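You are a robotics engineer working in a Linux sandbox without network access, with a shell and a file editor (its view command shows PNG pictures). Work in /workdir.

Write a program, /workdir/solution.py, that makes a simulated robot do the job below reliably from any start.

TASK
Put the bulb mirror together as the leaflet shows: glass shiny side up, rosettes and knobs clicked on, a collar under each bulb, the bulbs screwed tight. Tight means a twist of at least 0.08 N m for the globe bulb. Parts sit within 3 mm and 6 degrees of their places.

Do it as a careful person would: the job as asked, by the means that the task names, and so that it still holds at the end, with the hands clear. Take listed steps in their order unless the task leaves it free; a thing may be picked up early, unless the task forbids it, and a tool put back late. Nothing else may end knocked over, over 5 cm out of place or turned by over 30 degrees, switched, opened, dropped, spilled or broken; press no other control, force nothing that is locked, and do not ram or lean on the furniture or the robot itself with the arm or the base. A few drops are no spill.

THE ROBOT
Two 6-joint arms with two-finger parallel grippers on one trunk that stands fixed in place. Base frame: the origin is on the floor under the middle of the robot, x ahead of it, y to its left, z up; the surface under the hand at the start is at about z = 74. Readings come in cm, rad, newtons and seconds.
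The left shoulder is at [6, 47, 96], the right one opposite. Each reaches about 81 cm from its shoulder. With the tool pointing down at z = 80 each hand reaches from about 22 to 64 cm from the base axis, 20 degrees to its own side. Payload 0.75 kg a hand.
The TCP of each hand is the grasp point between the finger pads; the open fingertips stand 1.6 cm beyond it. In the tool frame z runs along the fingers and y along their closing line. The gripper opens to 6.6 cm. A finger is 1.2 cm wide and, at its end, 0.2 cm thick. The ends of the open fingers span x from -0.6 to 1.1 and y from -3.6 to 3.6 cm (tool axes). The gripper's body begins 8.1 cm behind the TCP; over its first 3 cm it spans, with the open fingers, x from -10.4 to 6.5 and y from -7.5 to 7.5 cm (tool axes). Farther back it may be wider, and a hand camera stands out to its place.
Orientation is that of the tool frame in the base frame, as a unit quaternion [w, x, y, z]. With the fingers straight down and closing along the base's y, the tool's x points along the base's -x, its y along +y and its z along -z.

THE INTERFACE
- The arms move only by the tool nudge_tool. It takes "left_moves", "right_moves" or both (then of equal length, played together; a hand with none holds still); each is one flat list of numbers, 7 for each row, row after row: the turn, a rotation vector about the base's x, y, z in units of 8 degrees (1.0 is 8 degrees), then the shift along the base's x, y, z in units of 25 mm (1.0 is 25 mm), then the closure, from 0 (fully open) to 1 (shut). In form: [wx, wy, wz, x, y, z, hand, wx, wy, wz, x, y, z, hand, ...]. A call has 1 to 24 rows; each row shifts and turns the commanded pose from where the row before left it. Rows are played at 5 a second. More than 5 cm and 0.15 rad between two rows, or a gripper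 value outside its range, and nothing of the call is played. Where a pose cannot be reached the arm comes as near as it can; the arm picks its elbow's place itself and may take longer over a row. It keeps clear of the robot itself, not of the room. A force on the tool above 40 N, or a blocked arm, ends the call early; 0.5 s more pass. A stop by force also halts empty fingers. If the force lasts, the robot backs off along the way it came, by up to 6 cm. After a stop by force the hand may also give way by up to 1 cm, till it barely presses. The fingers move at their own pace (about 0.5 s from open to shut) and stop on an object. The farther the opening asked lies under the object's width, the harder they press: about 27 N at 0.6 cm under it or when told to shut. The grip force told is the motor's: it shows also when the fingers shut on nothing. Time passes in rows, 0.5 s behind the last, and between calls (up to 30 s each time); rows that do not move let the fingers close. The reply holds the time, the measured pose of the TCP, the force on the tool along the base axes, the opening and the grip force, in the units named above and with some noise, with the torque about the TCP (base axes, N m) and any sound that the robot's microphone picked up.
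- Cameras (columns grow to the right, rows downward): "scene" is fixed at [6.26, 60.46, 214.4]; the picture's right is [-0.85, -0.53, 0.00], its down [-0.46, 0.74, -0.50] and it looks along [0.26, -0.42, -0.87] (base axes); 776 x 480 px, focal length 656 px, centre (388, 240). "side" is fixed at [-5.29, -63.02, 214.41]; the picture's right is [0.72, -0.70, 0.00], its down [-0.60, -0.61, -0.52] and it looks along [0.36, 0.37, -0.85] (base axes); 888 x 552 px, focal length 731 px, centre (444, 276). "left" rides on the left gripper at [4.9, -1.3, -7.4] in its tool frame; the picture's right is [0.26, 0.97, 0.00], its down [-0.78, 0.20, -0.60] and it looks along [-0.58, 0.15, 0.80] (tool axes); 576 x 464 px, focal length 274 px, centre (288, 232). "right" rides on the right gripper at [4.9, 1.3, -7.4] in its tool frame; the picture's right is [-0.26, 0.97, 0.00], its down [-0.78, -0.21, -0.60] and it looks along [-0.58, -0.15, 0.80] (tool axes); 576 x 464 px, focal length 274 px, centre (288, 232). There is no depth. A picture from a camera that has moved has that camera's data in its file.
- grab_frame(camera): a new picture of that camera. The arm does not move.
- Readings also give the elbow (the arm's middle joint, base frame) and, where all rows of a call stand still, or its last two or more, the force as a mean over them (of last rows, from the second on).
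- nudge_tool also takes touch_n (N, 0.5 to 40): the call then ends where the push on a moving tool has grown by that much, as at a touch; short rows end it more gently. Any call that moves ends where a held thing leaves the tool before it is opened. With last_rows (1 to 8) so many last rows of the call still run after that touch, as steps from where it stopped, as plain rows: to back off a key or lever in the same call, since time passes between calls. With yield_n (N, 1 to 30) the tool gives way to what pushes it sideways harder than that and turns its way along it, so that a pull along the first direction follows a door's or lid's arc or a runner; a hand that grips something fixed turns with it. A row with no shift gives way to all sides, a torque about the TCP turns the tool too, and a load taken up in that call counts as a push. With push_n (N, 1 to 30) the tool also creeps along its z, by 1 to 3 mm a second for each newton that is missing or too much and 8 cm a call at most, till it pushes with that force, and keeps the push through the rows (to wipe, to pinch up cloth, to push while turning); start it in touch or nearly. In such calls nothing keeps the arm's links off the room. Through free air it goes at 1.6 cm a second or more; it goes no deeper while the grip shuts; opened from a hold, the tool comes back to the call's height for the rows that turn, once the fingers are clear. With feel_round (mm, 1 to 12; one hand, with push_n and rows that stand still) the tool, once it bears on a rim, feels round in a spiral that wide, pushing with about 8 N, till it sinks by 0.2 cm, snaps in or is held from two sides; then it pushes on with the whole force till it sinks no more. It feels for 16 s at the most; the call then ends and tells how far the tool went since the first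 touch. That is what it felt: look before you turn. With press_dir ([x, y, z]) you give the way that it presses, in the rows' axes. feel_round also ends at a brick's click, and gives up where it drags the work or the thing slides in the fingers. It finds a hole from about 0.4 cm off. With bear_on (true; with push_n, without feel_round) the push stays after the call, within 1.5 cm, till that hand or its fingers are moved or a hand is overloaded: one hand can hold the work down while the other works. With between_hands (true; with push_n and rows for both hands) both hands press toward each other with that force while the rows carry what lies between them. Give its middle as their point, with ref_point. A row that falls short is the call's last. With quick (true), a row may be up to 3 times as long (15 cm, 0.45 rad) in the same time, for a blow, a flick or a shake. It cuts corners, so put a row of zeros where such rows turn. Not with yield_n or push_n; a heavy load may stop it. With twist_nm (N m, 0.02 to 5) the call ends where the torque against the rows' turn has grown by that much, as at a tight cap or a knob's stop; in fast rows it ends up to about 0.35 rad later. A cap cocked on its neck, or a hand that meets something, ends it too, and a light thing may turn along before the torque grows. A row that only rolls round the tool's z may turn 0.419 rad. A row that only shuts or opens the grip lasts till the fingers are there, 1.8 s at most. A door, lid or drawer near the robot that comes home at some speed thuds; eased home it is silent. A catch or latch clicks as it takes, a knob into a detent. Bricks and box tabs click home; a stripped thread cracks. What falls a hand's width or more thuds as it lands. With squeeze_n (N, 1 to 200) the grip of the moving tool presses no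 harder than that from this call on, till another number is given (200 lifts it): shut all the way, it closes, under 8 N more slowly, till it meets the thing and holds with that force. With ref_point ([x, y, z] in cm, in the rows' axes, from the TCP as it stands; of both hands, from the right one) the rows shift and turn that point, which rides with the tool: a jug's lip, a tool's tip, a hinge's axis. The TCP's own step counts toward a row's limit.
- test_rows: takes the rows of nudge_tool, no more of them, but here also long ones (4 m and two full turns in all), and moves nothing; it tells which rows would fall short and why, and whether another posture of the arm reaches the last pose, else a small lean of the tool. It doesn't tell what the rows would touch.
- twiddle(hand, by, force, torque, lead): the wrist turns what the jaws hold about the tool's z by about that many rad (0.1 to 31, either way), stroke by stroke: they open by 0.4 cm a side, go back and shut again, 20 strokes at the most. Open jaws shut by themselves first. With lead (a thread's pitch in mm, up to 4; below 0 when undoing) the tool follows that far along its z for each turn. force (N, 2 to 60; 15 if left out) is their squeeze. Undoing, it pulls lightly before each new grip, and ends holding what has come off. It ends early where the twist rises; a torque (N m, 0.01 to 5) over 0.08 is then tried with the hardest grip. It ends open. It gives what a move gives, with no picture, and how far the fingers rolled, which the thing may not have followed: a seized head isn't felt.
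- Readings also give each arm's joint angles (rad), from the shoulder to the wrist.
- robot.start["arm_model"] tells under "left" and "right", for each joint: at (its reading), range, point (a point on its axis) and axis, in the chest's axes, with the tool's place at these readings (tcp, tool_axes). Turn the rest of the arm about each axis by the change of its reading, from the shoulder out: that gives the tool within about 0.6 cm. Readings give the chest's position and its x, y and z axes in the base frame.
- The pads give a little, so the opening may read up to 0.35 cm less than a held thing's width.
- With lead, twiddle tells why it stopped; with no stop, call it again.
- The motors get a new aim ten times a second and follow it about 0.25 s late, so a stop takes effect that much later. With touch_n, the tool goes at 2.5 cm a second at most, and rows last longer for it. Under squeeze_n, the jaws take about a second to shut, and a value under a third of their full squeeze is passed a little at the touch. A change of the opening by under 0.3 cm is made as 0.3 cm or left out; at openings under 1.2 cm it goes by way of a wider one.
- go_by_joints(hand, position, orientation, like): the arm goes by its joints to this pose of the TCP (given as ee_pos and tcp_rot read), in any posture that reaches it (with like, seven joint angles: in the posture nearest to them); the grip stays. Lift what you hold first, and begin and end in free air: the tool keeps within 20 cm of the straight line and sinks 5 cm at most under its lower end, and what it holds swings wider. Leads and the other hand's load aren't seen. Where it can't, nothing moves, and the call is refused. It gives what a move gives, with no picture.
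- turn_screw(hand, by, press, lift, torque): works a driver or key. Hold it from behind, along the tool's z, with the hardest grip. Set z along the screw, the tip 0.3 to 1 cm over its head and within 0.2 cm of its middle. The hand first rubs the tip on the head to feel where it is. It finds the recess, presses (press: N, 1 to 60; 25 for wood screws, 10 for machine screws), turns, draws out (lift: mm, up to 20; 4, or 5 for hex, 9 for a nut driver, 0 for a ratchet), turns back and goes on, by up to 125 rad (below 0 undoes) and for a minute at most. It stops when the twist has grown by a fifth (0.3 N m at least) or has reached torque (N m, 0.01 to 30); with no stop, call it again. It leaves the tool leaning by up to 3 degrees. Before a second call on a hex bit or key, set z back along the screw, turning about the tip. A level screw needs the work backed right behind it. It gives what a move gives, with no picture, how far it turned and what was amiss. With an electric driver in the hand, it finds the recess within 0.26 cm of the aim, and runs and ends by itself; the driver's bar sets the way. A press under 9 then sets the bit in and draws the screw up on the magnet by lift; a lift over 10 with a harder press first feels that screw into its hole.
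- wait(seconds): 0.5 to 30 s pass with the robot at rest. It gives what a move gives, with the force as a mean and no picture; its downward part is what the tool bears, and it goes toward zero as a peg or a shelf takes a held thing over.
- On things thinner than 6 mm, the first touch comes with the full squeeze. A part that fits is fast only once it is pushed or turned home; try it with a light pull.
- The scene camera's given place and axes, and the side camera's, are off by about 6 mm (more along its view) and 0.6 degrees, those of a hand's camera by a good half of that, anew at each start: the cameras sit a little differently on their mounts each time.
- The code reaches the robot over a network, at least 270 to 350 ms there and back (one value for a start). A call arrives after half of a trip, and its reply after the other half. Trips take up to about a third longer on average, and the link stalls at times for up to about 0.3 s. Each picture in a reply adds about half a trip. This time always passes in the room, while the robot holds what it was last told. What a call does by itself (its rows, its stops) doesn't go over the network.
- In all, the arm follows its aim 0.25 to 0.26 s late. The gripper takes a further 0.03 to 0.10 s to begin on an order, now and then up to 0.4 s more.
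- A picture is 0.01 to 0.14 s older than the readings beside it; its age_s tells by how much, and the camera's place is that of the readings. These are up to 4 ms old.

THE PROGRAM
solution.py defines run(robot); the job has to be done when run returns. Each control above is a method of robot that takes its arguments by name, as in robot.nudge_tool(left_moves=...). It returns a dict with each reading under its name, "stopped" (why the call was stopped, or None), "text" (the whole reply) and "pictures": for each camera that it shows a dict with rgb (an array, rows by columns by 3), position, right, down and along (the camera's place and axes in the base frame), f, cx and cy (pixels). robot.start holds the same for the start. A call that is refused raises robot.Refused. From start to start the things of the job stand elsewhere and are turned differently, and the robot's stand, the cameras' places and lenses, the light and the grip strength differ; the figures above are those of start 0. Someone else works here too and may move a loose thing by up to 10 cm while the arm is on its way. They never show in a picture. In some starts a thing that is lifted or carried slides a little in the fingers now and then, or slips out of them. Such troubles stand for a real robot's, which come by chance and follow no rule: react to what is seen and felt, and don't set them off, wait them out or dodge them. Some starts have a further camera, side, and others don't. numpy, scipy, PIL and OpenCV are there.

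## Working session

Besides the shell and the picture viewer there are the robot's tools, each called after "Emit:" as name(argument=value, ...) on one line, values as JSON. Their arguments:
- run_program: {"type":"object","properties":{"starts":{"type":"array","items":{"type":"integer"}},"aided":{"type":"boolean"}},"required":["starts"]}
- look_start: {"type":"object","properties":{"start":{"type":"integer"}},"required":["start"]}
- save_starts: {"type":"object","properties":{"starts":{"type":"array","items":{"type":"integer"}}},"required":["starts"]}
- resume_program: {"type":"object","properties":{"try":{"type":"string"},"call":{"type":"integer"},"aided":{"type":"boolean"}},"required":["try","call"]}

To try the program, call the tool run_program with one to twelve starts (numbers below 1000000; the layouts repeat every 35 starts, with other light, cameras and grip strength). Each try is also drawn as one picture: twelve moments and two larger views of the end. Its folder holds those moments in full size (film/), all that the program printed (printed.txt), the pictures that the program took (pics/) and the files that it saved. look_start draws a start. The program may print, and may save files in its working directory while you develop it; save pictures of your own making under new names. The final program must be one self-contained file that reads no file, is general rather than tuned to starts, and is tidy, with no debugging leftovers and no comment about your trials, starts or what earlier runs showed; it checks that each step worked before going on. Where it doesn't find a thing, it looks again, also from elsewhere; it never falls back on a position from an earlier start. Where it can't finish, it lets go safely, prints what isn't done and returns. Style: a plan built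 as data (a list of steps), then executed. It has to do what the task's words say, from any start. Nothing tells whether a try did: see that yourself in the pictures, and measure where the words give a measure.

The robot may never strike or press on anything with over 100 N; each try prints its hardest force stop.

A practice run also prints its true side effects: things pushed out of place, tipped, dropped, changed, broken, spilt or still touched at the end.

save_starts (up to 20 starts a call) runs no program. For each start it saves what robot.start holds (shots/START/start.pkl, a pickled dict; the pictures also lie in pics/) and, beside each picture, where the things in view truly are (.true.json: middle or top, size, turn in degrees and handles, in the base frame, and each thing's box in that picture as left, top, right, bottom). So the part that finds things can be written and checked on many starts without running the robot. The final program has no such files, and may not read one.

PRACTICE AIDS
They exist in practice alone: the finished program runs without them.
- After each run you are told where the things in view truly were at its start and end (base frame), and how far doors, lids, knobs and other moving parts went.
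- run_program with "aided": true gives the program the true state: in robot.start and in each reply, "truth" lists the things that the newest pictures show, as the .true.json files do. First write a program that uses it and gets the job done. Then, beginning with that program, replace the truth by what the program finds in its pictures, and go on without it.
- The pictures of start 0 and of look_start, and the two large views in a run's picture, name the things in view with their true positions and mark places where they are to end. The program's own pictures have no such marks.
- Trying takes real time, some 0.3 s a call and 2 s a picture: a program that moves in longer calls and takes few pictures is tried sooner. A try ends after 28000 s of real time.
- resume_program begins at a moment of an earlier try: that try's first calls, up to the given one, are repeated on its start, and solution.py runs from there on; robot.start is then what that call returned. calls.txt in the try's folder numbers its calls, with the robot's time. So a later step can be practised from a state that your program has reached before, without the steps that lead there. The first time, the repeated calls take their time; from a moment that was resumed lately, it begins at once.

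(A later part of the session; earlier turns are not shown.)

```bash
cd /workdir; ls dev dev/src; wc -l dev/src/*; cat dev/cfg.json; cat dev/h0.py
```

```text
dev:
__pycache__
ba0.pkl
ba0.py
build.py
cfg.json
core.py
e1.py
ed.py
fing.py
fing2.py
h0.py
k2.py
kin0.py
kin1.py
lib0.py
lint.py
p0.py
p1.py
p10.py
p11.py
p12.py
p2.py
p3.py
p4.py
p5.py
p6.py
p7.py
p8.py
p9.py
parts.pkl
q1.py
q2.py
q3.py
q4.py
q5.py
q6.py
q7.py
src
src_bak1
t1.py
t2.py
t3.py
t4.py
t5.py
t6.py
u.py
vv.py
w.py
worlds.pkl
x0.py
x1.py
x2.py
x3.py
x4.py
x5.py
x6.py
x7.py
x8.py
x9.py

dev/src:
a_base.py
b_arm.py
c_vision.py
c_vision2.py
d_eyes.py
e_table.py
f_routes.py
g_hands.py
h_parts.py
i_glass.py
j_plan.py
   233 dev/src/a_base.py
   289 dev/src/b_arm.py
   314 dev/src/c_vision.py
   231 dev/src/c_vision2.py
   128 dev/src/d_eyes.py
   176 dev/src/e_table.py
   217 dev/src/f_routes.py
   159 dev/src/g_hands.py
   265 dev/src/h_parts.py
   184 dev/src/i_glass.py
    66 dev/src/j_plan.py
  2262 total
{"*":{"tries":2,"skip":[3,4,5,6,7,8,9,10,11,12,13,14,15,17,19,21,23,25,27]}}
# development harness: logging, checkpoints
import os, traceback, json, glob
START=int(os.getcwd().split('start')[-1].split('_')[0]) if 'start' in os.getcwd() else -1
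CFG=json.load(open('/workdir/dev/cfg.json'))
KINDS={k.name:k for k in (BULB,COLLAR,ROSETTE,WHITE_KNOB,ORANGE_KNOB,STAND)}
pp=lambda P: None if P is None else (P.p,P.R)
up=lambda t: None if t is None else Pose(*t)
def state_of(job):
    T=job.table
    return dict(state=job.eyes.state.copy(),spread=job.eyes.spread.copy(),floor=None if T.floor is None else T.floor.astype(np.float32),loose=[(p.kind.name,pp(p.pose),p.match) for p in T.loose],
      placed={ALL_SLOTS.index(s):z for s,z in T.placed.items()},glass=pp(T.loose_glass),seated=T.glass_seated,rack=pp(T.rack),arms=[(a.command,a.bias,a.closure,a.astray,a.joints,a.width,a.load and (a.load.kind.name,pp(a.load.pose))) for a in job.arms])
def restore(job,S):
    T=job.table; job.eyes.state=S['state']; job.eyes.spread=S['spread']; T.floor=S['floor']; T.loose=[Part(KINDS[n],up(p),m) for n,p,m in S['loose']]
    T.placed={ALL_SLOTS[i]:z for i,z in S['placed'].items()}; T.loose_glass=up(S['glass']); T.rack=up(S['rack']); T.glass_seated=S.get('seated',bool(S['placed']))
    for a,(c,b,cl,ast,q,w,l) in zip(job.arms,S['arms']):
        a.command,a.bias,a.closure,a.astray,a.joints,a.width=c,b,cl,ast,q,w; a.errors=job.eyes.state[job.eyes.slots[a.name]]; a.load=l and Part(KINDS[l[0]],up(l[1]))
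DF=open('detail.txt','w') if START>=0 else sys.stdout
def P(*a,**k): _print(*a,**k,file=DF); DF.flush()
_print=print
def print(*a,**k):
    P('>>>',*a,**k); _print('@%d'%G['rb'].n,*[str(x)[:150] for x in a],**k); sys.stdout.flush()
class Rec:
    def __init__(s,robot,start=None,n=0):
        s.r=robot; s.Refused=robot.Refused; s.start=start or robot.start; s.n=n; s.t=0; s.f=open('log.pkl','wb'); s.truth=None
        pickle.dump({k:({c:dict(p) for c,p in v.items()} if k=='pictures' else v) for k,v in s.start.items()},open('start.pkl','wb'))
    def __getattr__(s,n):
        def f(**k):
            r=getattr(s.r,n)(**k); s.n+=1; s.t=r.get('t',s.t); s.truth=r.get('truth',s.truth); s.last=r
            pickle.dump((s.n,n,k,{a:b for a,b in r.items() if a!='pictures'}),s.f); s.f.flush()
            if r.get('heard','snap')!='snap' or 'out of reach' in r['text']: print('!!',r.get('heard',''),[l[58:130] for l in r['text'].split('\n') if 'out of reach' in l] or '')
            return r
        return f
def hook(cls,name,after=None,before=None):
    old=getattr(cls,name) if cls else globals()[name]
    def new(*a,**k):
        if before: before(*a,**k)
        r=old(*a,**k)
        if after: after(r,*a,**k)
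        return r
    setattr(cls,name,new) if cls else globals().__setitem__(name,new)
G={}
def lean_in(held): return np.arctan2(-held.axis[0],-held.axis[2])/DEG
def near_truth(part):
    T=[t for t in (G['rb'].truth or []) if part.kind.name in t['name'] and 'frame' not in t['name'] and (part.kind is not BULB or 'globe' in t['name'])]
    c=part.pose((0,0,part.kind.height/2)); F=[t for t in (G['rb'].truth or []) if 'frame' in t['name']]
    if not T or not F: return ''
    c=c-[*(G['job'].eyes.frame.p[:2]-F[0]['centre'][:2]),0]; t=min(T,key=lambda t:norm(t['centre']-c))
    return ' truth%s t%d'%(np.round((c-t['centre'])*10).astype(int),t['tilt']) if norm(c-t['centre'])<3 else ''
def saw(v,eyes,arm,*a):
    j=G['job']; S=state_of(j); S['floor']=None; S['spread']=S['spread'].astype(np.float32)
    pickle.dump(dict(n=G['rb'].n,tag=G.get('tag'),arm=arm.name,jpg=cv2.imencode('.png',v.rgb)[1],f=v.f,centre=v.centre,pose=pp(v.pose),tool=pp(v.tool),reg=v.registered,S=S,truth=G['rb'].truth),G['vf']); G['vf'].flush()
    G['regs']=G.get('regs','')+'-+'[v.registered]
def desc(p): return '%s%s m%.2f'%(np.round(p.centre,1),'' if p.axis[2]>.999 else ' t%.0f a%.0f'%(angle_between(p.axis,UP)/DEG,heading(p.axis)/DEG),p.match)
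def install():
    hook(Eyes,'look',saw)
    hook(None,'plan_hop',lambda h,*a: P('  hop',h and '%s %s lean %.0f tw %.0f open %.1f -> %s cost %.1f'%(h.arm.name,desc(h.part),np.arctan2(-h.grip.pose.R[2,0],-h.grip.pose.R[2,2])/DEG,np.arcsin(h.grip.pose.R[2,1])/DEG,h.grip.opening,'goal' if h.site.slot is h.goal else np.round(h.site.pose.p,1),h.cost),'@%d'%G['rb'].n))
    hook(None,'plan_strokes',lambda h,*a: P('  strokes',h and (h[0].name,round(np.arctan2(-h[1].pose.R[2,0],-h[1].pose.R[2,2])/DEG),h[2][[0,-1]]/DEG)))
    hook(None,'plan_glass',lambda h,*a: P('  glassplan',h))
    hook(None,'fit_glass',lambda r,*a: P('  glass',(G['job'].eyes.frame.inverse()@r[0]).p,turn_of((G['job'].eyes.frame.inverse()@r[0]).R)/DEG,'%.2f'%r[1],[(t['centre'],t['yaw'],t['tilt']) for t in (G['rb'].truth or []) if 'glass' in t['name'] or 'frame' in t['name']] or ''))
    hook(Fitter,'find_again',lambda r,j,v,p: P('   again',np.round((r.centre-p.centre)*10,1),'%.0f'%(angle_between(r.axis,p.axis)/DEG),near_truth(r)))
    hook(None,'fit_load',lambda r,v,l,g: P('   load %.2f'%r.match,r.centre,'lean %.0f y %.0f'%(lean_in(r),np.arcsin(r.axis[1])/DEG),'reg' if v.registered else '',near_truth(r.seen_from(v.tool))))
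    def at_slot(tag):
        def f(r,a,*x,**k):
            if G.get('in'): P(' %s%s'%(tag,np.round(((G['job'].eyes.frame.inverse()@a.pose)(a.load.pose.p)-(*G['in'].at,G['in'].home))*10,1)),(str(G['rb'].last['stopped'])[29:60] if tag=='F' else ''),end='')
        return f
    hook(Arm,'creep',at_slot('c')); hook(Arm,'feel',at_slot('F')); hook(Arm,'lean_on',at_slot('L'))
    def inned(r,j,a,slot):
        G['in']=None; P(' F',G['rb'].last[a.name+'_ft_force'][2],a.heard)
        if not r or slot.clicks and not a.heard: print('set_in',slot.kind.name,r,a.heard)
    hook(Fitter,'set_in',inned,lambda j,a,slot: (G.update({'in':slot}),P('   in',end='')))
    hook(Hands,'map_table',lambda r,j: P('  found',{k:[round(p.match,2) for p in j.table.loose if p.kind.name==k] for k in KINDS}))
    hook(Hands,'search',lambda r,j,k: P('  search',k.name,[desc(p) for p in j.table.loose if p.kind is k]))
    hook(Hands,'look_closer',lambda r,j,p: P('  closer',p.kind.name,desc(p),'->',desc(j.table.loose[-1]) if j.table.loose and j.table.loose[-1].kind is p.kind and norm(j.table.loose[-1].centre-p.centre)<3 else None))
    def fitted(r,views,guess,*a,**k):
        if sys._getframe(2).f_code.co_name=='find_again': P('   m%.2f'%r.match,end='')
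        if sys._getframe(2).f_code.co_name=='offset_in': P('   at %s m%.2f'%(guess.kind.name,r.match),np.round((r.centre-guess.centre)*10,1),''.join('-+'[v.registered] for v in views))
    hook(None,'fit_part',fitted)
    def gripped(r,a,w,sq=None):
        if G.get('tag','').startswith('screw') and w>1: P(' %.2f'%G.get('tw',0),end='')
    hook(Arm,'grip',gripped,lambda a,*x: G.update(tw=a.twist))
class Stop(Exception): pass
def run(robot):
    global TRIES
    C={**CFG.get('*',{}),**CFG.get(str(START),{})}; first=0; TRIES=C.get('tries',TRIES); plan=build_plan(); index={id(s):i for i,s in enumerate(plan)}
    if 'at' in C:
        d='/workdir/runs/'+C['at'][0]; n=C['at'][1]; f=open(d+'/looks.pkl','rb')
        while (L:=pickle.load(f))['n']!=n: pass
        S=L['S']; S['spread']=S['spread'].astype(float); S['floor']=pickle.load(open(sorted(glob.glob(d+'/cp*.pkl'),key=os.path.getmtime)[-1],'rb'))[1]['floor']
        rb=Rec(robot,pickle.load(open(d+'/start.pkl','rb')),n); job=Assembler(rb); restore(job,S)
        G.update(rb=rb,job=job,vf=open('looks.pkl','wb')); install(); return experiment(job)
    if 'resume' in C:
        d='/workdir/runs/'+C['resume'][0]; first=C['resume'][1]; n,S=pickle.load(open(f'{d}/cp{first}.pkl','rb')); rb=Rec(robot,pickle.load(open(d+'/start.pkl','rb')),n)
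        job=Assembler(rb); restore(job,S)
    else: rb=Rec(robot); job=Assembler(rb)
    G.update(rb=rb,job=job,vf=open('looks.pkl','wb')); install()
    plan=[s for i,s in enumerate(plan) if i not in C.get('skip',[]) and i<=C.get('last',99) and (i>=first or s.slot and s.is_done(job))]
    def before(step,job):
        i=index[id(step)]; P('  regs',G.get('regs'),'cpu %.0f'%(time.process_time()-G.get('t0',0))); G.update({'tag':step.name,'in':None,'regs':'','t0':time.process_time()})
        if not os.path.exists(f'cp{i}.pkl'): pickle.dump((rb.n,state_of(job)),open(f'cp{i}.pkl','wb'))
        P(f'#{i} call {rb.n} t {rb.t:.0f} {step.name}')
    hook(Step,'carry_out',None,before)
    try:
        execute(job,plan); pickle.dump((rb.n,state_of(job)),open('cp%d.pkl'%(C.get('last',98)+1),'wb')); P('#end call',rb.n)
        with suppress(Trouble,robot.Refused): job.stand_clear()
    except Exception: _print(traceback.format_exc()[-900:])
    print('left',[index[id(s)] for s in plan if not s.is_done(job)],'cpu %.0f'%time.process_time())
```

```bash
cd /workdir/dev/src; cat a_base.py b_arm.py
```

```text
"""Assembles the bulb mirror: glass, rosettes, collars, bulbs and knobs, in the leaflet's order.

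Lengths are in cm and angles in rad unless a name says otherwise. Both arms and all cameras are
calibrated against the mirror's frame, whose shape is known, and every later picture of the frame
refines that calibration.
"""
import copy
import itertools
from collections import Counter
from contextlib import suppress
from dataclasses import dataclass
from functools import cache, partial

import cv2
import numpy as np
from scipy.spatial.transform import Rotation

cv2.setNumThreads(1)
DEG = np.pi / 180
UP = np.array([0.0, 0.0, 1.0])


class Trouble(Exception):
    """A step did not work out; the message says how."""


# ---------------------------------------------------------------- geometry

def norm(v):
    return float(np.linalg.norm(v))


def unit(v):
    return np.asarray(v, float) / max(norm(v), 1e-9)


def rot(vector):
    return cv2.Rodrigues(np.asarray(vector, float))[0]


def rot_about(i, j, angles):
    """Rotations that turn axis i toward axis j, for one angle or an array of them."""
    R = np.zeros(np.shape(angles) + (3, 3))
    R[..., i, i] = R[..., j, j] = np.cos(angles)
    R[..., j, i] = np.sin(angles)
    R[..., i, j], R[..., 3 - i - j, 3 - i - j] = -R[..., j, i], 1
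    return R


rot_x, rot_y, rot_z = partial(rot_about, 1, 2), partial(rot_about, 2, 0), partial(rot_about, 0, 1)


def turn_of(matrix):
    return Rotation.from_matrix(matrix).as_rotvec()


def angle_between(a, b):
    return float(np.arccos(np.clip(unit(a) @ unit(b), -1, 1)))


def wrap(a):
    return (a + np.pi) % (2 * np.pi) - np.pi


def ramp(values, nought, one):
    return np.clip((values - nought) / (one - nought), 0, 1)


def heading(v):
    return float(np.arctan2(v[1], v[0]))


def level(azimuth):
    return np.array([np.cos(azimuth), np.sin(azimuth), 0.0])


def swing(start, end):
    """The smallest rotation that takes one direction to another."""
    cross = np.cross(start, end)
    return rot((unit(cross) if norm(cross) > 1e-9 else np.array([1.0, 0, 0])) * angle_between(start, end))


def tool_axes(azimuth, lean=0.0, roll=0.0):
    """Fingers pointing down, their tips swung out by lean toward azimuth, then rolled."""
    return rot_z(azimuth) @ rot_y(np.pi - lean) @ rot_z(roll)


class Pose:
    """A place p and a rotation R, or arrays of them."""

    def __init__(self, p=(0, 0, 0), R=np.eye(3)):
        self.p, self.R = np.array(p, float), np.array(R, float)

    def __matmul__(self, other):
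        return Pose(self.p + (self.R @ other.p[..., None])[..., 0], self.R @ other.R)

    def __call__(self, points):
        return np.asarray(points) @ self.R.swapaxes(-1, -2) + (self.p[..., None, :] if self.p.ndim > 1 else self.p)

    def __getitem__(self, index):
        return Pose(self.p[index], self.R[index])

    def inverse(self):
        return Pose(-self.R.T @ self.p, self.R.T)

    def shifted(self, shift):
        return Pose(self.p + shift, self.R)

    def moved(self, step):
        return Pose(self.p + step[:3], rot(step[3:]) @ self.R)

    def step_to(self, other):
        return np.concatenate([other.p - self.p, turn_of(other.R @ self.R.T)])


def pose_with(point, place, R):
    """The pose with this rotation that puts one of its own points at a place."""
    return Pose(place - R @ point, R)


def stacked(poses):
    return Pose([pose.p for pose in poses], [pose.R for pose in poses])


def ring(radius, z, centre=(0, 0), count=32):
    a = np.linspace(0, 2 * np.pi, count, endpoint=False)
    return np.column_stack([centre[0] + radius * np.cos(a), centre[1] + radius * np.sin(a), np.full(count, z)])


def lathe(profile, centre=(0, 0), count=32):
    return np.vstack([ring(radius, z, centre, count) for radius, z in profile])


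def box(xs, ys, zs):
    return np.array(list(itertools.product(xs, ys, zs)), float)


# ---------------------------------------------------------------- the kit's measures

TABLE_Z = 74.0
MAT_Z, MAT_HALF = 74.8, (15.4, 10.35)
PLATE_Z = 77.22
PLATE_HALF = (14.5, 18.0)
SOCKET_Z, SOCKET_R = 79.4, 1.22
SOCKETS = [(u, v) for u in (11.0, 2.5, -6.0) for v in (14.8, -14.8)]
SEAT_Z, WALL_Z = 78.4, 78.8
GLASS_U, GLASS_HALF, GLASS_THICK, GLASS_RACK_Z = 2.5, 9.5, 0.4, 76.6
CORNERS = [(1, 1), (1, -1), (-1, 1), (-1, -1)]
PIN_OFFSET = 10.1
PINS = [(GLASS_U + a * PIN_OFFSET, b * PIN_OFFSET) for a, b in CORNERS]
SHAFTS = [(-12.0, 4.5), (-12.0, -4.5)]

RACK_RAILS = [box((-7.6, 7.6), (y - 1, y + 1), (MAT_Z, GLASS_RACK_Z)) for y in (-4.75, 4.75)]
GLOBE_Z, GLOBE_R, THREAD_PITCH = 5.45, 2.25, .3
LYING_TILT = 71 * DEG
GLOBE_PROFILE = [(GLOBE_R * np.cos(a), GLOBE_Z + GLOBE_R * np.sin(a)) for a in np.linspace(-90, 90, 17) * DEG]


class Kind:
    """A turned part: convex pieces given as (radius, height) profiles, and the shade in which it stands out.

    The pads take it at grip_z over its base, with the fingertips no lower than tip_z.
    """

    def __init__(self, name, shade, pieces, middle, grip_z=0.0, tip_z=0.0):
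        self.name, self.shade, self.grip_z, self.tip_z = name, shade, grip_z, tip_z
        self.solids = [lathe(piece) for piece in pieces]
        self.radius, self.height = np.vstack(pieces).max(0)
        self.rim = ring(*pieces[0][1], count=48) if pieces[0] is not GLOBE_PROFILE else np.zeros((0, 3))
        self.middle = np.array([0, 0, middle])
        self.ball = self.radius if pieces[0] is GLOBE_PROFILE else (self.radius + np.hypot(self.radius, middle)) / 2


BULB = Kind("bulb", "white", [GLOBE_PROFILE, [(.77, 2.05), (1.83, 4.2)], [(.25, 0), (.61, .5), (.62, 2.05)]], GLOBE_Z)
GLOBE = Kind("globe", "white", [GLOBE_PROFILE], GLOBE_Z)
COLLAR = Kind("collar", "gold", [[(2.1, 0), (2.1, 2.2)]], 1.1, 1.35, .4)
ROSETTE = Kind("rosette", "gold", [[(1.5, 0), (1.5, .9), (1.4, 1.09), (1.15, 1.25), (.7, 1.38), (.1, 1.44)]], .65, .55, .15)
WHITE_KNOB = Kind("white knob", "white", [[(1.39, 0), (1.39, 1.8)]], .9, 1.1, .35)
ORANGE_KNOB = Kind("orange knob", "orange", [[(1.39, 0), (1.39, 1.8)]], .9, 1.1, .35)
STAND = Kind("stand", "brown", [[(1.38, 0), (1.38, 1.8)]], .9)


@dataclass(frozen=True)
class Slot:
    """A place on the frame for a part, whose base first touches there at the height top and is home at home.

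    The part may be let go as far as slack over its home; one that clicks has to be pushed there.
    """
    kind: Kind
    at: tuple
    top: float
    home: float
    slack: float = .2
    clicks: bool = True

    def pose(self, frame):
        return Pose(frame((*self.at, self.home)))


ROSETTE_SLOTS = [Slot(ROSETTE, at, 79.5, WALL_Z) for at in PINS]
COLLAR_SLOTS = [Slot(COLLAR, at, SOCKET_Z, PLATE_Z, .8, False) for at in SOCKETS]
BULB_SLOTS = [Slot(BULB, at, SOCKET_Z, 78.35, .4, False) for at in SOCKETS]
KNOB_SLOTS = [Slot(WHITE_KNOB, SHAFTS[0], 78.3, PLATE_Z), Slot(ORANGE_KNOB, SHAFTS[1], 78.3, PLATE_Z)]
ALL_SLOTS = ROSETTE_SLOTS + COLLAR_SLOTS + BULB_SLOTS + KNOB_SLOTS
TIGHT_Z = 77.45


@dataclass(eq=False)
class Part:
    """A part at a pose; match tells how well the pictures bear that out."""
    kind: Kind
    pose: Pose
    match: float = 1.0

    @property
    def centre(self):
        return self.pose(self.kind.middle)

    @property
    def axis(self):
        return self.pose.R[:, 2]

    @property
    def solids(self):
        return [self.pose(solid) for solid in self.kind.solids]

    def seen_from(self, pose):
        """The same part in the frame in which its own frame has this pose."""
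        return Part(self.kind, pose @ self.pose, self.match)


def part_at(kind, centre, axis=UP):
    return Part(kind, Pose(centre - unit(axis) * kind.middle[2], swing(UP, axis)))

# ---------------------------------------------------------------- the arms

JOINTS = [0, 1, 3, 4, 5, 6]
ELBOW_CRANK = 0.1974
OPENING = 6.6
SLACK = np.array([6.5, 12.0, 7.0, 3.5, 3.0, 4.0]) / 1000
GIVE_PER_NM = np.array([12.0, 4.0, 5.0, 12.0, 6.0, 20.0]) / 1000
SAG_PER_NM = np.array([0.0, 2.6, 2.7, 0.0, 4.0, 0.0]) / 1000


class Arm:
    """Kinematics and motion of one arm. Joint angles are those of a right arm; a left one is mirrored."""

    def __init__(self, robot, name):
        self.robot, self.name = robot, name
        model = robot.start["arm_model"][name]
        points = np.array(model["point"])
        self.side = 1 if name == "left" else -1
        self.mirror = np.array([-self.side, 1, 1, -self.side, 1, -self.side])
        self.shoulder = points[1] + robot.start["chest position"]
        self.upper, self.fore = norm(points[3] - points[1]), norm(points[5] - points[3])
        self.hand = norm(np.array(model["tcp"]) - points[5])
        self.limits = np.array(model["range"])[JOINTS]
        self.errors = np.zeros(21)
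        self.closure = 0.0
        self.astray = False
        self.heard = ""
        self.load = None
        self.read(robot.start)
        self.command = self.joints.copy()
        self.bias = -self.sag(self.joints)

    def read(self, reply):
        quaternion = np.roll(reply[self.name + "_tcp_rot"], -1)
        self.reading = Pose(reply[self.name + "_ee_pos"], Rotation.from_quat(quaternion).as_matrix())
        self.joints = np.array(reply[self.name + "_joint angles"])[JOINTS] * self.mirror
        for _ in range(2):
            miss = self.forward(self.joints).step_to(self.reading) / [.02, .02, .02, .001, .001, .001]
            rate = self.jacobian(self.joints) / np.array([.02, .02, .02, .001, .001, .001])[:, None]
            self.joints = self.joints + np.linalg.solve(rate.T @ rate + np.eye(6) / .003 ** 2, rate.T @ miss)
        self.width = reply[self.name + "_width"]
        self.twist = reply[self.name + "_moment"][2]

    def links(self, q):
        """Elbow, wrist, the forearm's axes and the tool's axes at these joint angles."""
        waist = rot_z(q[0])
        elbow = self.shoulder + waist @ rot_y(q[1] + ELBOW_CRANK)[:, 2] * self.upper
        forearm = waist @ rot_y(q[1] + q[2]) @ rot_z(q[3])
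        return elbow, elbow + forearm[:, 2] * self.fore, forearm, forearm @ rot_y(q[4]) @ rot_z(q[5])

    def forward(self, q):
        _, wrist, _, R = self.links(q)
        return Pose(wrist + R[:, 2] * self.hand, R)

    def jacobian(self, q):
        elbow, wrist, forearm, R = self.links(q)
        across = rot_z(q[0])[:, 1]
        axes = np.array([UP, across, across, forearm[:, 2], forearm[:, 1], R[:, 2]])
        levers = wrist + R[:, 2] * self.hand - np.array([self.shoulder, self.shoulder, elbow, wrist, wrist, wrist])
        return np.vstack([np.cross(axes, levers).T, axes.T])

    def inverse(self, pose):
        """Joint angles for a pose or an array of poses, with the wrist bent forward; nan where out of reach."""
        x, y, z = np.moveaxis(pose.p - pose.R[..., 2] * self.hand - self.shoulder, -1, 0)
        cosine = (x * x + y * y + z * z - self.upper ** 2 - self.fore ** 2) / (2 * self.upper * self.fore)
        bend, waist = np.arccos(np.where(abs(cosine) < 1, cosine, np.nan)), np.arctan2(y, x)
        pitch = np.arctan2(np.hypot(x, y), z) - np.arctan2(self.fore * np.sin(bend), self.upper + self.fore * cosine)
        M = (rot_z(waist) @ rot_y(pitch + bend)).swapaxes(-1, -2) @ pose.R
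        return np.stack([waist, pitch - ELBOW_CRANK, bend + ELBOW_CRANK, np.arctan2(M[..., 1, 2], M[..., 0, 2]),
                         np.arccos(np.clip(M[..., 2, 2], -1, 1)), np.arctan2(M[..., 2, 1], -M[..., 2, 0])], -1)

    def strain(self, poses):
        """How awkward each of these poses is for the arm; infinite where it is out of the question."""
        q = self.inverse(poses)
        rooms = np.minimum(q - self.errors[:6] - self.limits[:, 0], self.limits[:, 1] + self.errors[:6] - q)
        shares = np.array([ramp(q[..., 2] - ELBOW_CRANK, .75, .25), ramp(q[..., 4], .6, .12),
                           ramp(rooms[..., 1], .15, .02), ramp(rooms[..., 2:].min(-1), .5, .13)])
        cost = np.tensordot([4, 6, 3, 3], shares ** 2, 1) + .2 * q[..., 3] ** 2 + .08 * q[..., 5] ** 2
        return np.where(np.all(shares < 1, axis=0), cost, np.inf)

    def weight_torques(self, q):
        """What the arm's own weight puts on its joints, in N m."""
        elbow, wrist, forearm, R = self.links(q)
        out = level(q[0])
        masses = np.array([(self.shoulder + elbow) / 2, (elbow + wrist) / 2, wrist + R[:, 2] * 7])
        hand_arm = np.cross(masses[2] - wrist, -UP)
        return 0.088 * np.array([0, (masses - self.shoulder).sum(0) @ out, (masses[1:] - elbow).sum(0) @ out,
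                                 hand_arm @ forearm[:, 2], hand_arm @ forearm[:, 1], 0])

    def sag(self, q):
        return -SAG_PER_NM * self.weight_torques(q)

    def joint_errors(self, q, errors):
        return errors[:6] + np.array([0, errors[6], errors[7], errors[8], errors[8], 0]) * self.weight_torques(q)

    def base_error(self, errors):
        R = rot(errors[12:15])
        return Pose(self.shoulder + errors[9:12] - R @ self.shoulder, R)

    def true_pose(self, q, errors=None):
        """Where the tool really is when the motors read q."""
        errors = self.errors if errors is None else errors
        return self.base_error(errors) @ self.forward(q + self.joint_errors(q, errors))

    @property
    def pose(self):
        return self.true_pose(self.joints)

    def postures(self, pose):
        """All motor readings at which the tool really has this pose."""
        q = self.inverse(self.base_error(self.errors).inverse() @ pose)
        flipped = np.array([*q[:3], wrap(q[3] + np.pi), -q[4], wrap(q[5] + np.pi)])
        found = [q - self.joint_errors(q, self.errors) for q in (q, flipped) if q[2] > ELBOW_CRANK + .12]
        return [q for q in found if np.all(q > self.limits[:, 0]) and np.all(q < self.limits[:, 1])]

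    def solve(self, pose, near=None):
        """The posture nearest to the given one, or else the one with the wrist bent forward; None if there is none."""
        return min(self.postures(pose), default=None,
                   key=lambda q: -q[4] if near is None else abs(q - near)[3:] @ (2, 1, .5))

    def call(self, control, **options):
        reply = getattr(self.robot, control)(**options)
        self.read(reply)
        return reply

    def rows(self, commands):
        """The rows that take the commanded pose through these joint commands."""
        poses = [self.forward(q) for q in (self.command, *commands)]
        steps = [a.step_to(b) for a, b in zip(poses, poses[1:])]
        return np.array([[*(step[3:] / (8 * DEG)), *(step[:3] / 2.5), self.closure] for step in steps])

    def resync(self):
        """After the robot has moved the commanded pose by itself, takes it to be where the arm rests."""
        self.command = self.joints + self.sag(self.joints)
        self.bias, self.astray = np.zeros(6), True

    def commands_for(self, path):
        """Joint commands for a dense list of joint angles, allowing for sag and friction, and the slack they end with."""
        slack = self.command - self.joints - self.sag(self.joints) - self.bias
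        commands, anchor = [self.command], self.joints
        for q in path:
            gone = q - anchor
            moving = abs(gone) > .0004
            slack = np.where(moving, np.sign(gone) * SLACK * np.minimum(1, .5 + abs(gone) / .004), slack)
            anchor = np.where(moving, q, anchor)
            command = q + self.sag(q) + self.bias + slack
            command[2] = max(command[2], ELBOW_CRANK + .08)
            commands.append(np.clip(command, self.limits[:, 0] + .005, self.limits[:, 1] - .005))
        return np.array(commands), slack

    def clock(self, commands, speed):
        """How many rows have passed at each of these commands."""
        poses = [self.forward(c) for c in commands]
        steps = np.array([a.step_to(b) for a, b in zip(poses, poses[1:])])
        cost = np.max([np.linalg.norm(steps[:, :3], axis=1) / min(4.5, speed / 5),
                       np.linalg.norm(steps[:, 3:], axis=1) / min(.125, speed / 60),
                       abs(np.diff(commands, axis=0)).max(1) / .25], axis=0)
        return np.concatenate([[0], np.cumsum(cost + 1e-6)])

    def learn_bias(self, before, slack):
        tension = self.command - self.joints - self.sag(self.joints) - self.bias
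        moved = (abs(self.joints - before) > .004) & (abs(slack) > .9 * SLACK)
        self.bias = self.bias + np.where(moved, .7 * (tension - slack), tension - np.clip(tension, -SLACK, SLACK))

    def follow(self, path, speed=20.0, **options):
        return follow({self: path}, speed, **options)

    def line(self, start, end, near):
        """Joint angles along the straight way between two poses, or None if the arm cannot keep to it."""
        step = start.step_to(end)
        count = int(max(norm(step[:3]) / 1.5, norm(step[3:]) / .08)) + 1
        path = []
        for share in np.arange(1, count + 1) / count:
            q = self.solve(start.moved(step * share), near)
            if q is None or abs(q - near).max() > .7:
                return None
            path.append(q)
            near = q
        return path

    def move(self, *poses, speed=20.0, **options):
        path, start = [self.joints], self.pose
        for pose in poses:
            piece = self.line(start, pose, path[-1])
            if piece is None:
                raise Trouble(f"the {self.name} arm cannot reach {np.round(pose.p)}")
            path, start = path + piece, pose
        return self.follow(path[1:], speed, **options)

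    def sweep(self, q, speed=20.0, **options):
        return self.follow(blend(self.joints, q), speed, **options)

    def creep(self, point, target, speed=4.0, **options):
        """Brings a point of the tool's frame to a target nearby with the three joints that do it most finely."""
        q, path = self.joints.copy(), []
        start = self.pose(point)
        count = int(norm(target - start) / .25) + 1
        for share in np.arange(1, count + 1) / count:
            pose, rates = self.true_pose(q), self.jacobian(q)
            rates = rates[:3] + np.cross(rates[3:].T, pose.R @ point).T
            q[:3] += np.linalg.solve(rates[:, :3], start + (target - start) * share - pose(point))
            path.append(q.copy())
        return self.follow(path, speed, **options)

    def lean_on(self, point, force):
        """Adds this much force (N) at a point of the tool's frame to what the tool presses with."""
        rates = self.jacobian(self.joints)
        rates = rates[:3] + np.cross(rates[3:].T, self.pose.R @ point).T
        change = GIVE_PER_NM * (rates.T @ force) / 100
        rows = self.rows([self.command + change * share for share in (.5, 1)])
        self.command = self.command + change
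        return play({self: rows})

    def relax(self):
        """Stops pressing, without moving."""
        command = self.joints + self.sag(self.joints) + self.bias
        rows = self.rows([(self.command + command) / 2, command])
        self.command = command
        return play({self: rows})

    def aim(self, point, target, within=.15, tries=2):
        """Creeps until a point of the tool's frame is at a target, more closely across than up and down."""
        for _ in range(tries):
            if norm((self.pose(point) - target) * (1, 1, .4)) < within:
                break
            self.creep(point, target)

    def feel(self, width_mm, force):
        """Feels round for a hole or a pin below the load, and pushes down into it with this force."""
        reply = self.call("nudge_tool", **{self.name + "_moves": self.rows([self.command] * 3).ravel().tolist()},
                          feel_round=width_mm, push_n=force, press_dir=[0, 0, -1])
        self.heard += reply.get("heard", "")
        self.resync()

    def jump(self, q):
        """Goes to these joint angles by the robot's own way through free air."""
        command = q + self.sag(q)
        pose, like = self.forward(command), np.zeros(7)
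        like[JOINTS] = command * self.mirror
        self.call("go_by_joints", hand=self.name, position=pose.p.tolist(), like=like.tolist(),
                  orientation=np.roll(Rotation.from_matrix(pose.R).as_quat(), 1).tolist())
        self.command, self.bias, self.astray = command, np.zeros(6), False

    def grip(self, width, squeeze=None):
        self.closure = float(np.clip(1 - width / OPENING, 0, 1))
        options = {} if squeeze is None else {"squeeze_n": squeeze}
        return play({self: self.rows([self.command] * (1 if squeeze is None else 3))}, **options)


def blend(start, end):
    """Joint angles in even steps between two postures."""
    return list(np.linspace(start, end, int(abs(end - start).max() / .05) + 2)[1:])


def play(rows, **options):
    """Plays rows on one arm or on both together and returns the last reply; a stop is a Trouble."""
    arms = list(rows)
    for first in range(0, len(rows[arms[0]]), 24):
        moves = {arm.name + "_moves": rows[arm][first:first + 24].ravel().tolist() for arm in arms}
        reply = arms[0].robot.nudge_tool(**moves, **options)
        for arm in arms:
            arm.read(reply)
            arm.heard += reply.get("heard", "")
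            if reply["stopped"] or "out of reach" in reply["text"]:
                arm.resync()
        if reply["stopped"]:
            raise Trouble(reply["stopped"])
    return reply


def follow(paths, speed, loaded=False, **options):
    """Takes one arm, or both in step, along dense lists of joint angles."""
    plans = {arm: (*arm.commands_for(path), arm.joints) for arm, path in paths.items()}
    clocks = {arm: arm.clock(plan[0], speed) for arm, plan in plans.items()}
    needed = max(clock[-1] for clock in clocks.values())
    shares = np.ones(int(np.ceil(needed)) + (2 if needed > 2.5 else 0))
    if len(shares) > 3:
        shares[[0, -2, -1]] = .55, .7, .3
    shares = np.cumsum(shares) / shares.sum()
    rows = {arm: arm.rows(np.column_stack([np.interp(shares * clock[-1], clock, joint) for joint in plans[arm][0].T]))
            for arm, clock in clocks.items()}
    for arm, plan in plans.items():
        arm.command = plan[0][-1]
    reply = play(rows, **options)
    for arm, (_, slack, before) in plans.items():
        if not loaded:
            arm.learn_bias(before, slack)
    return reply
```

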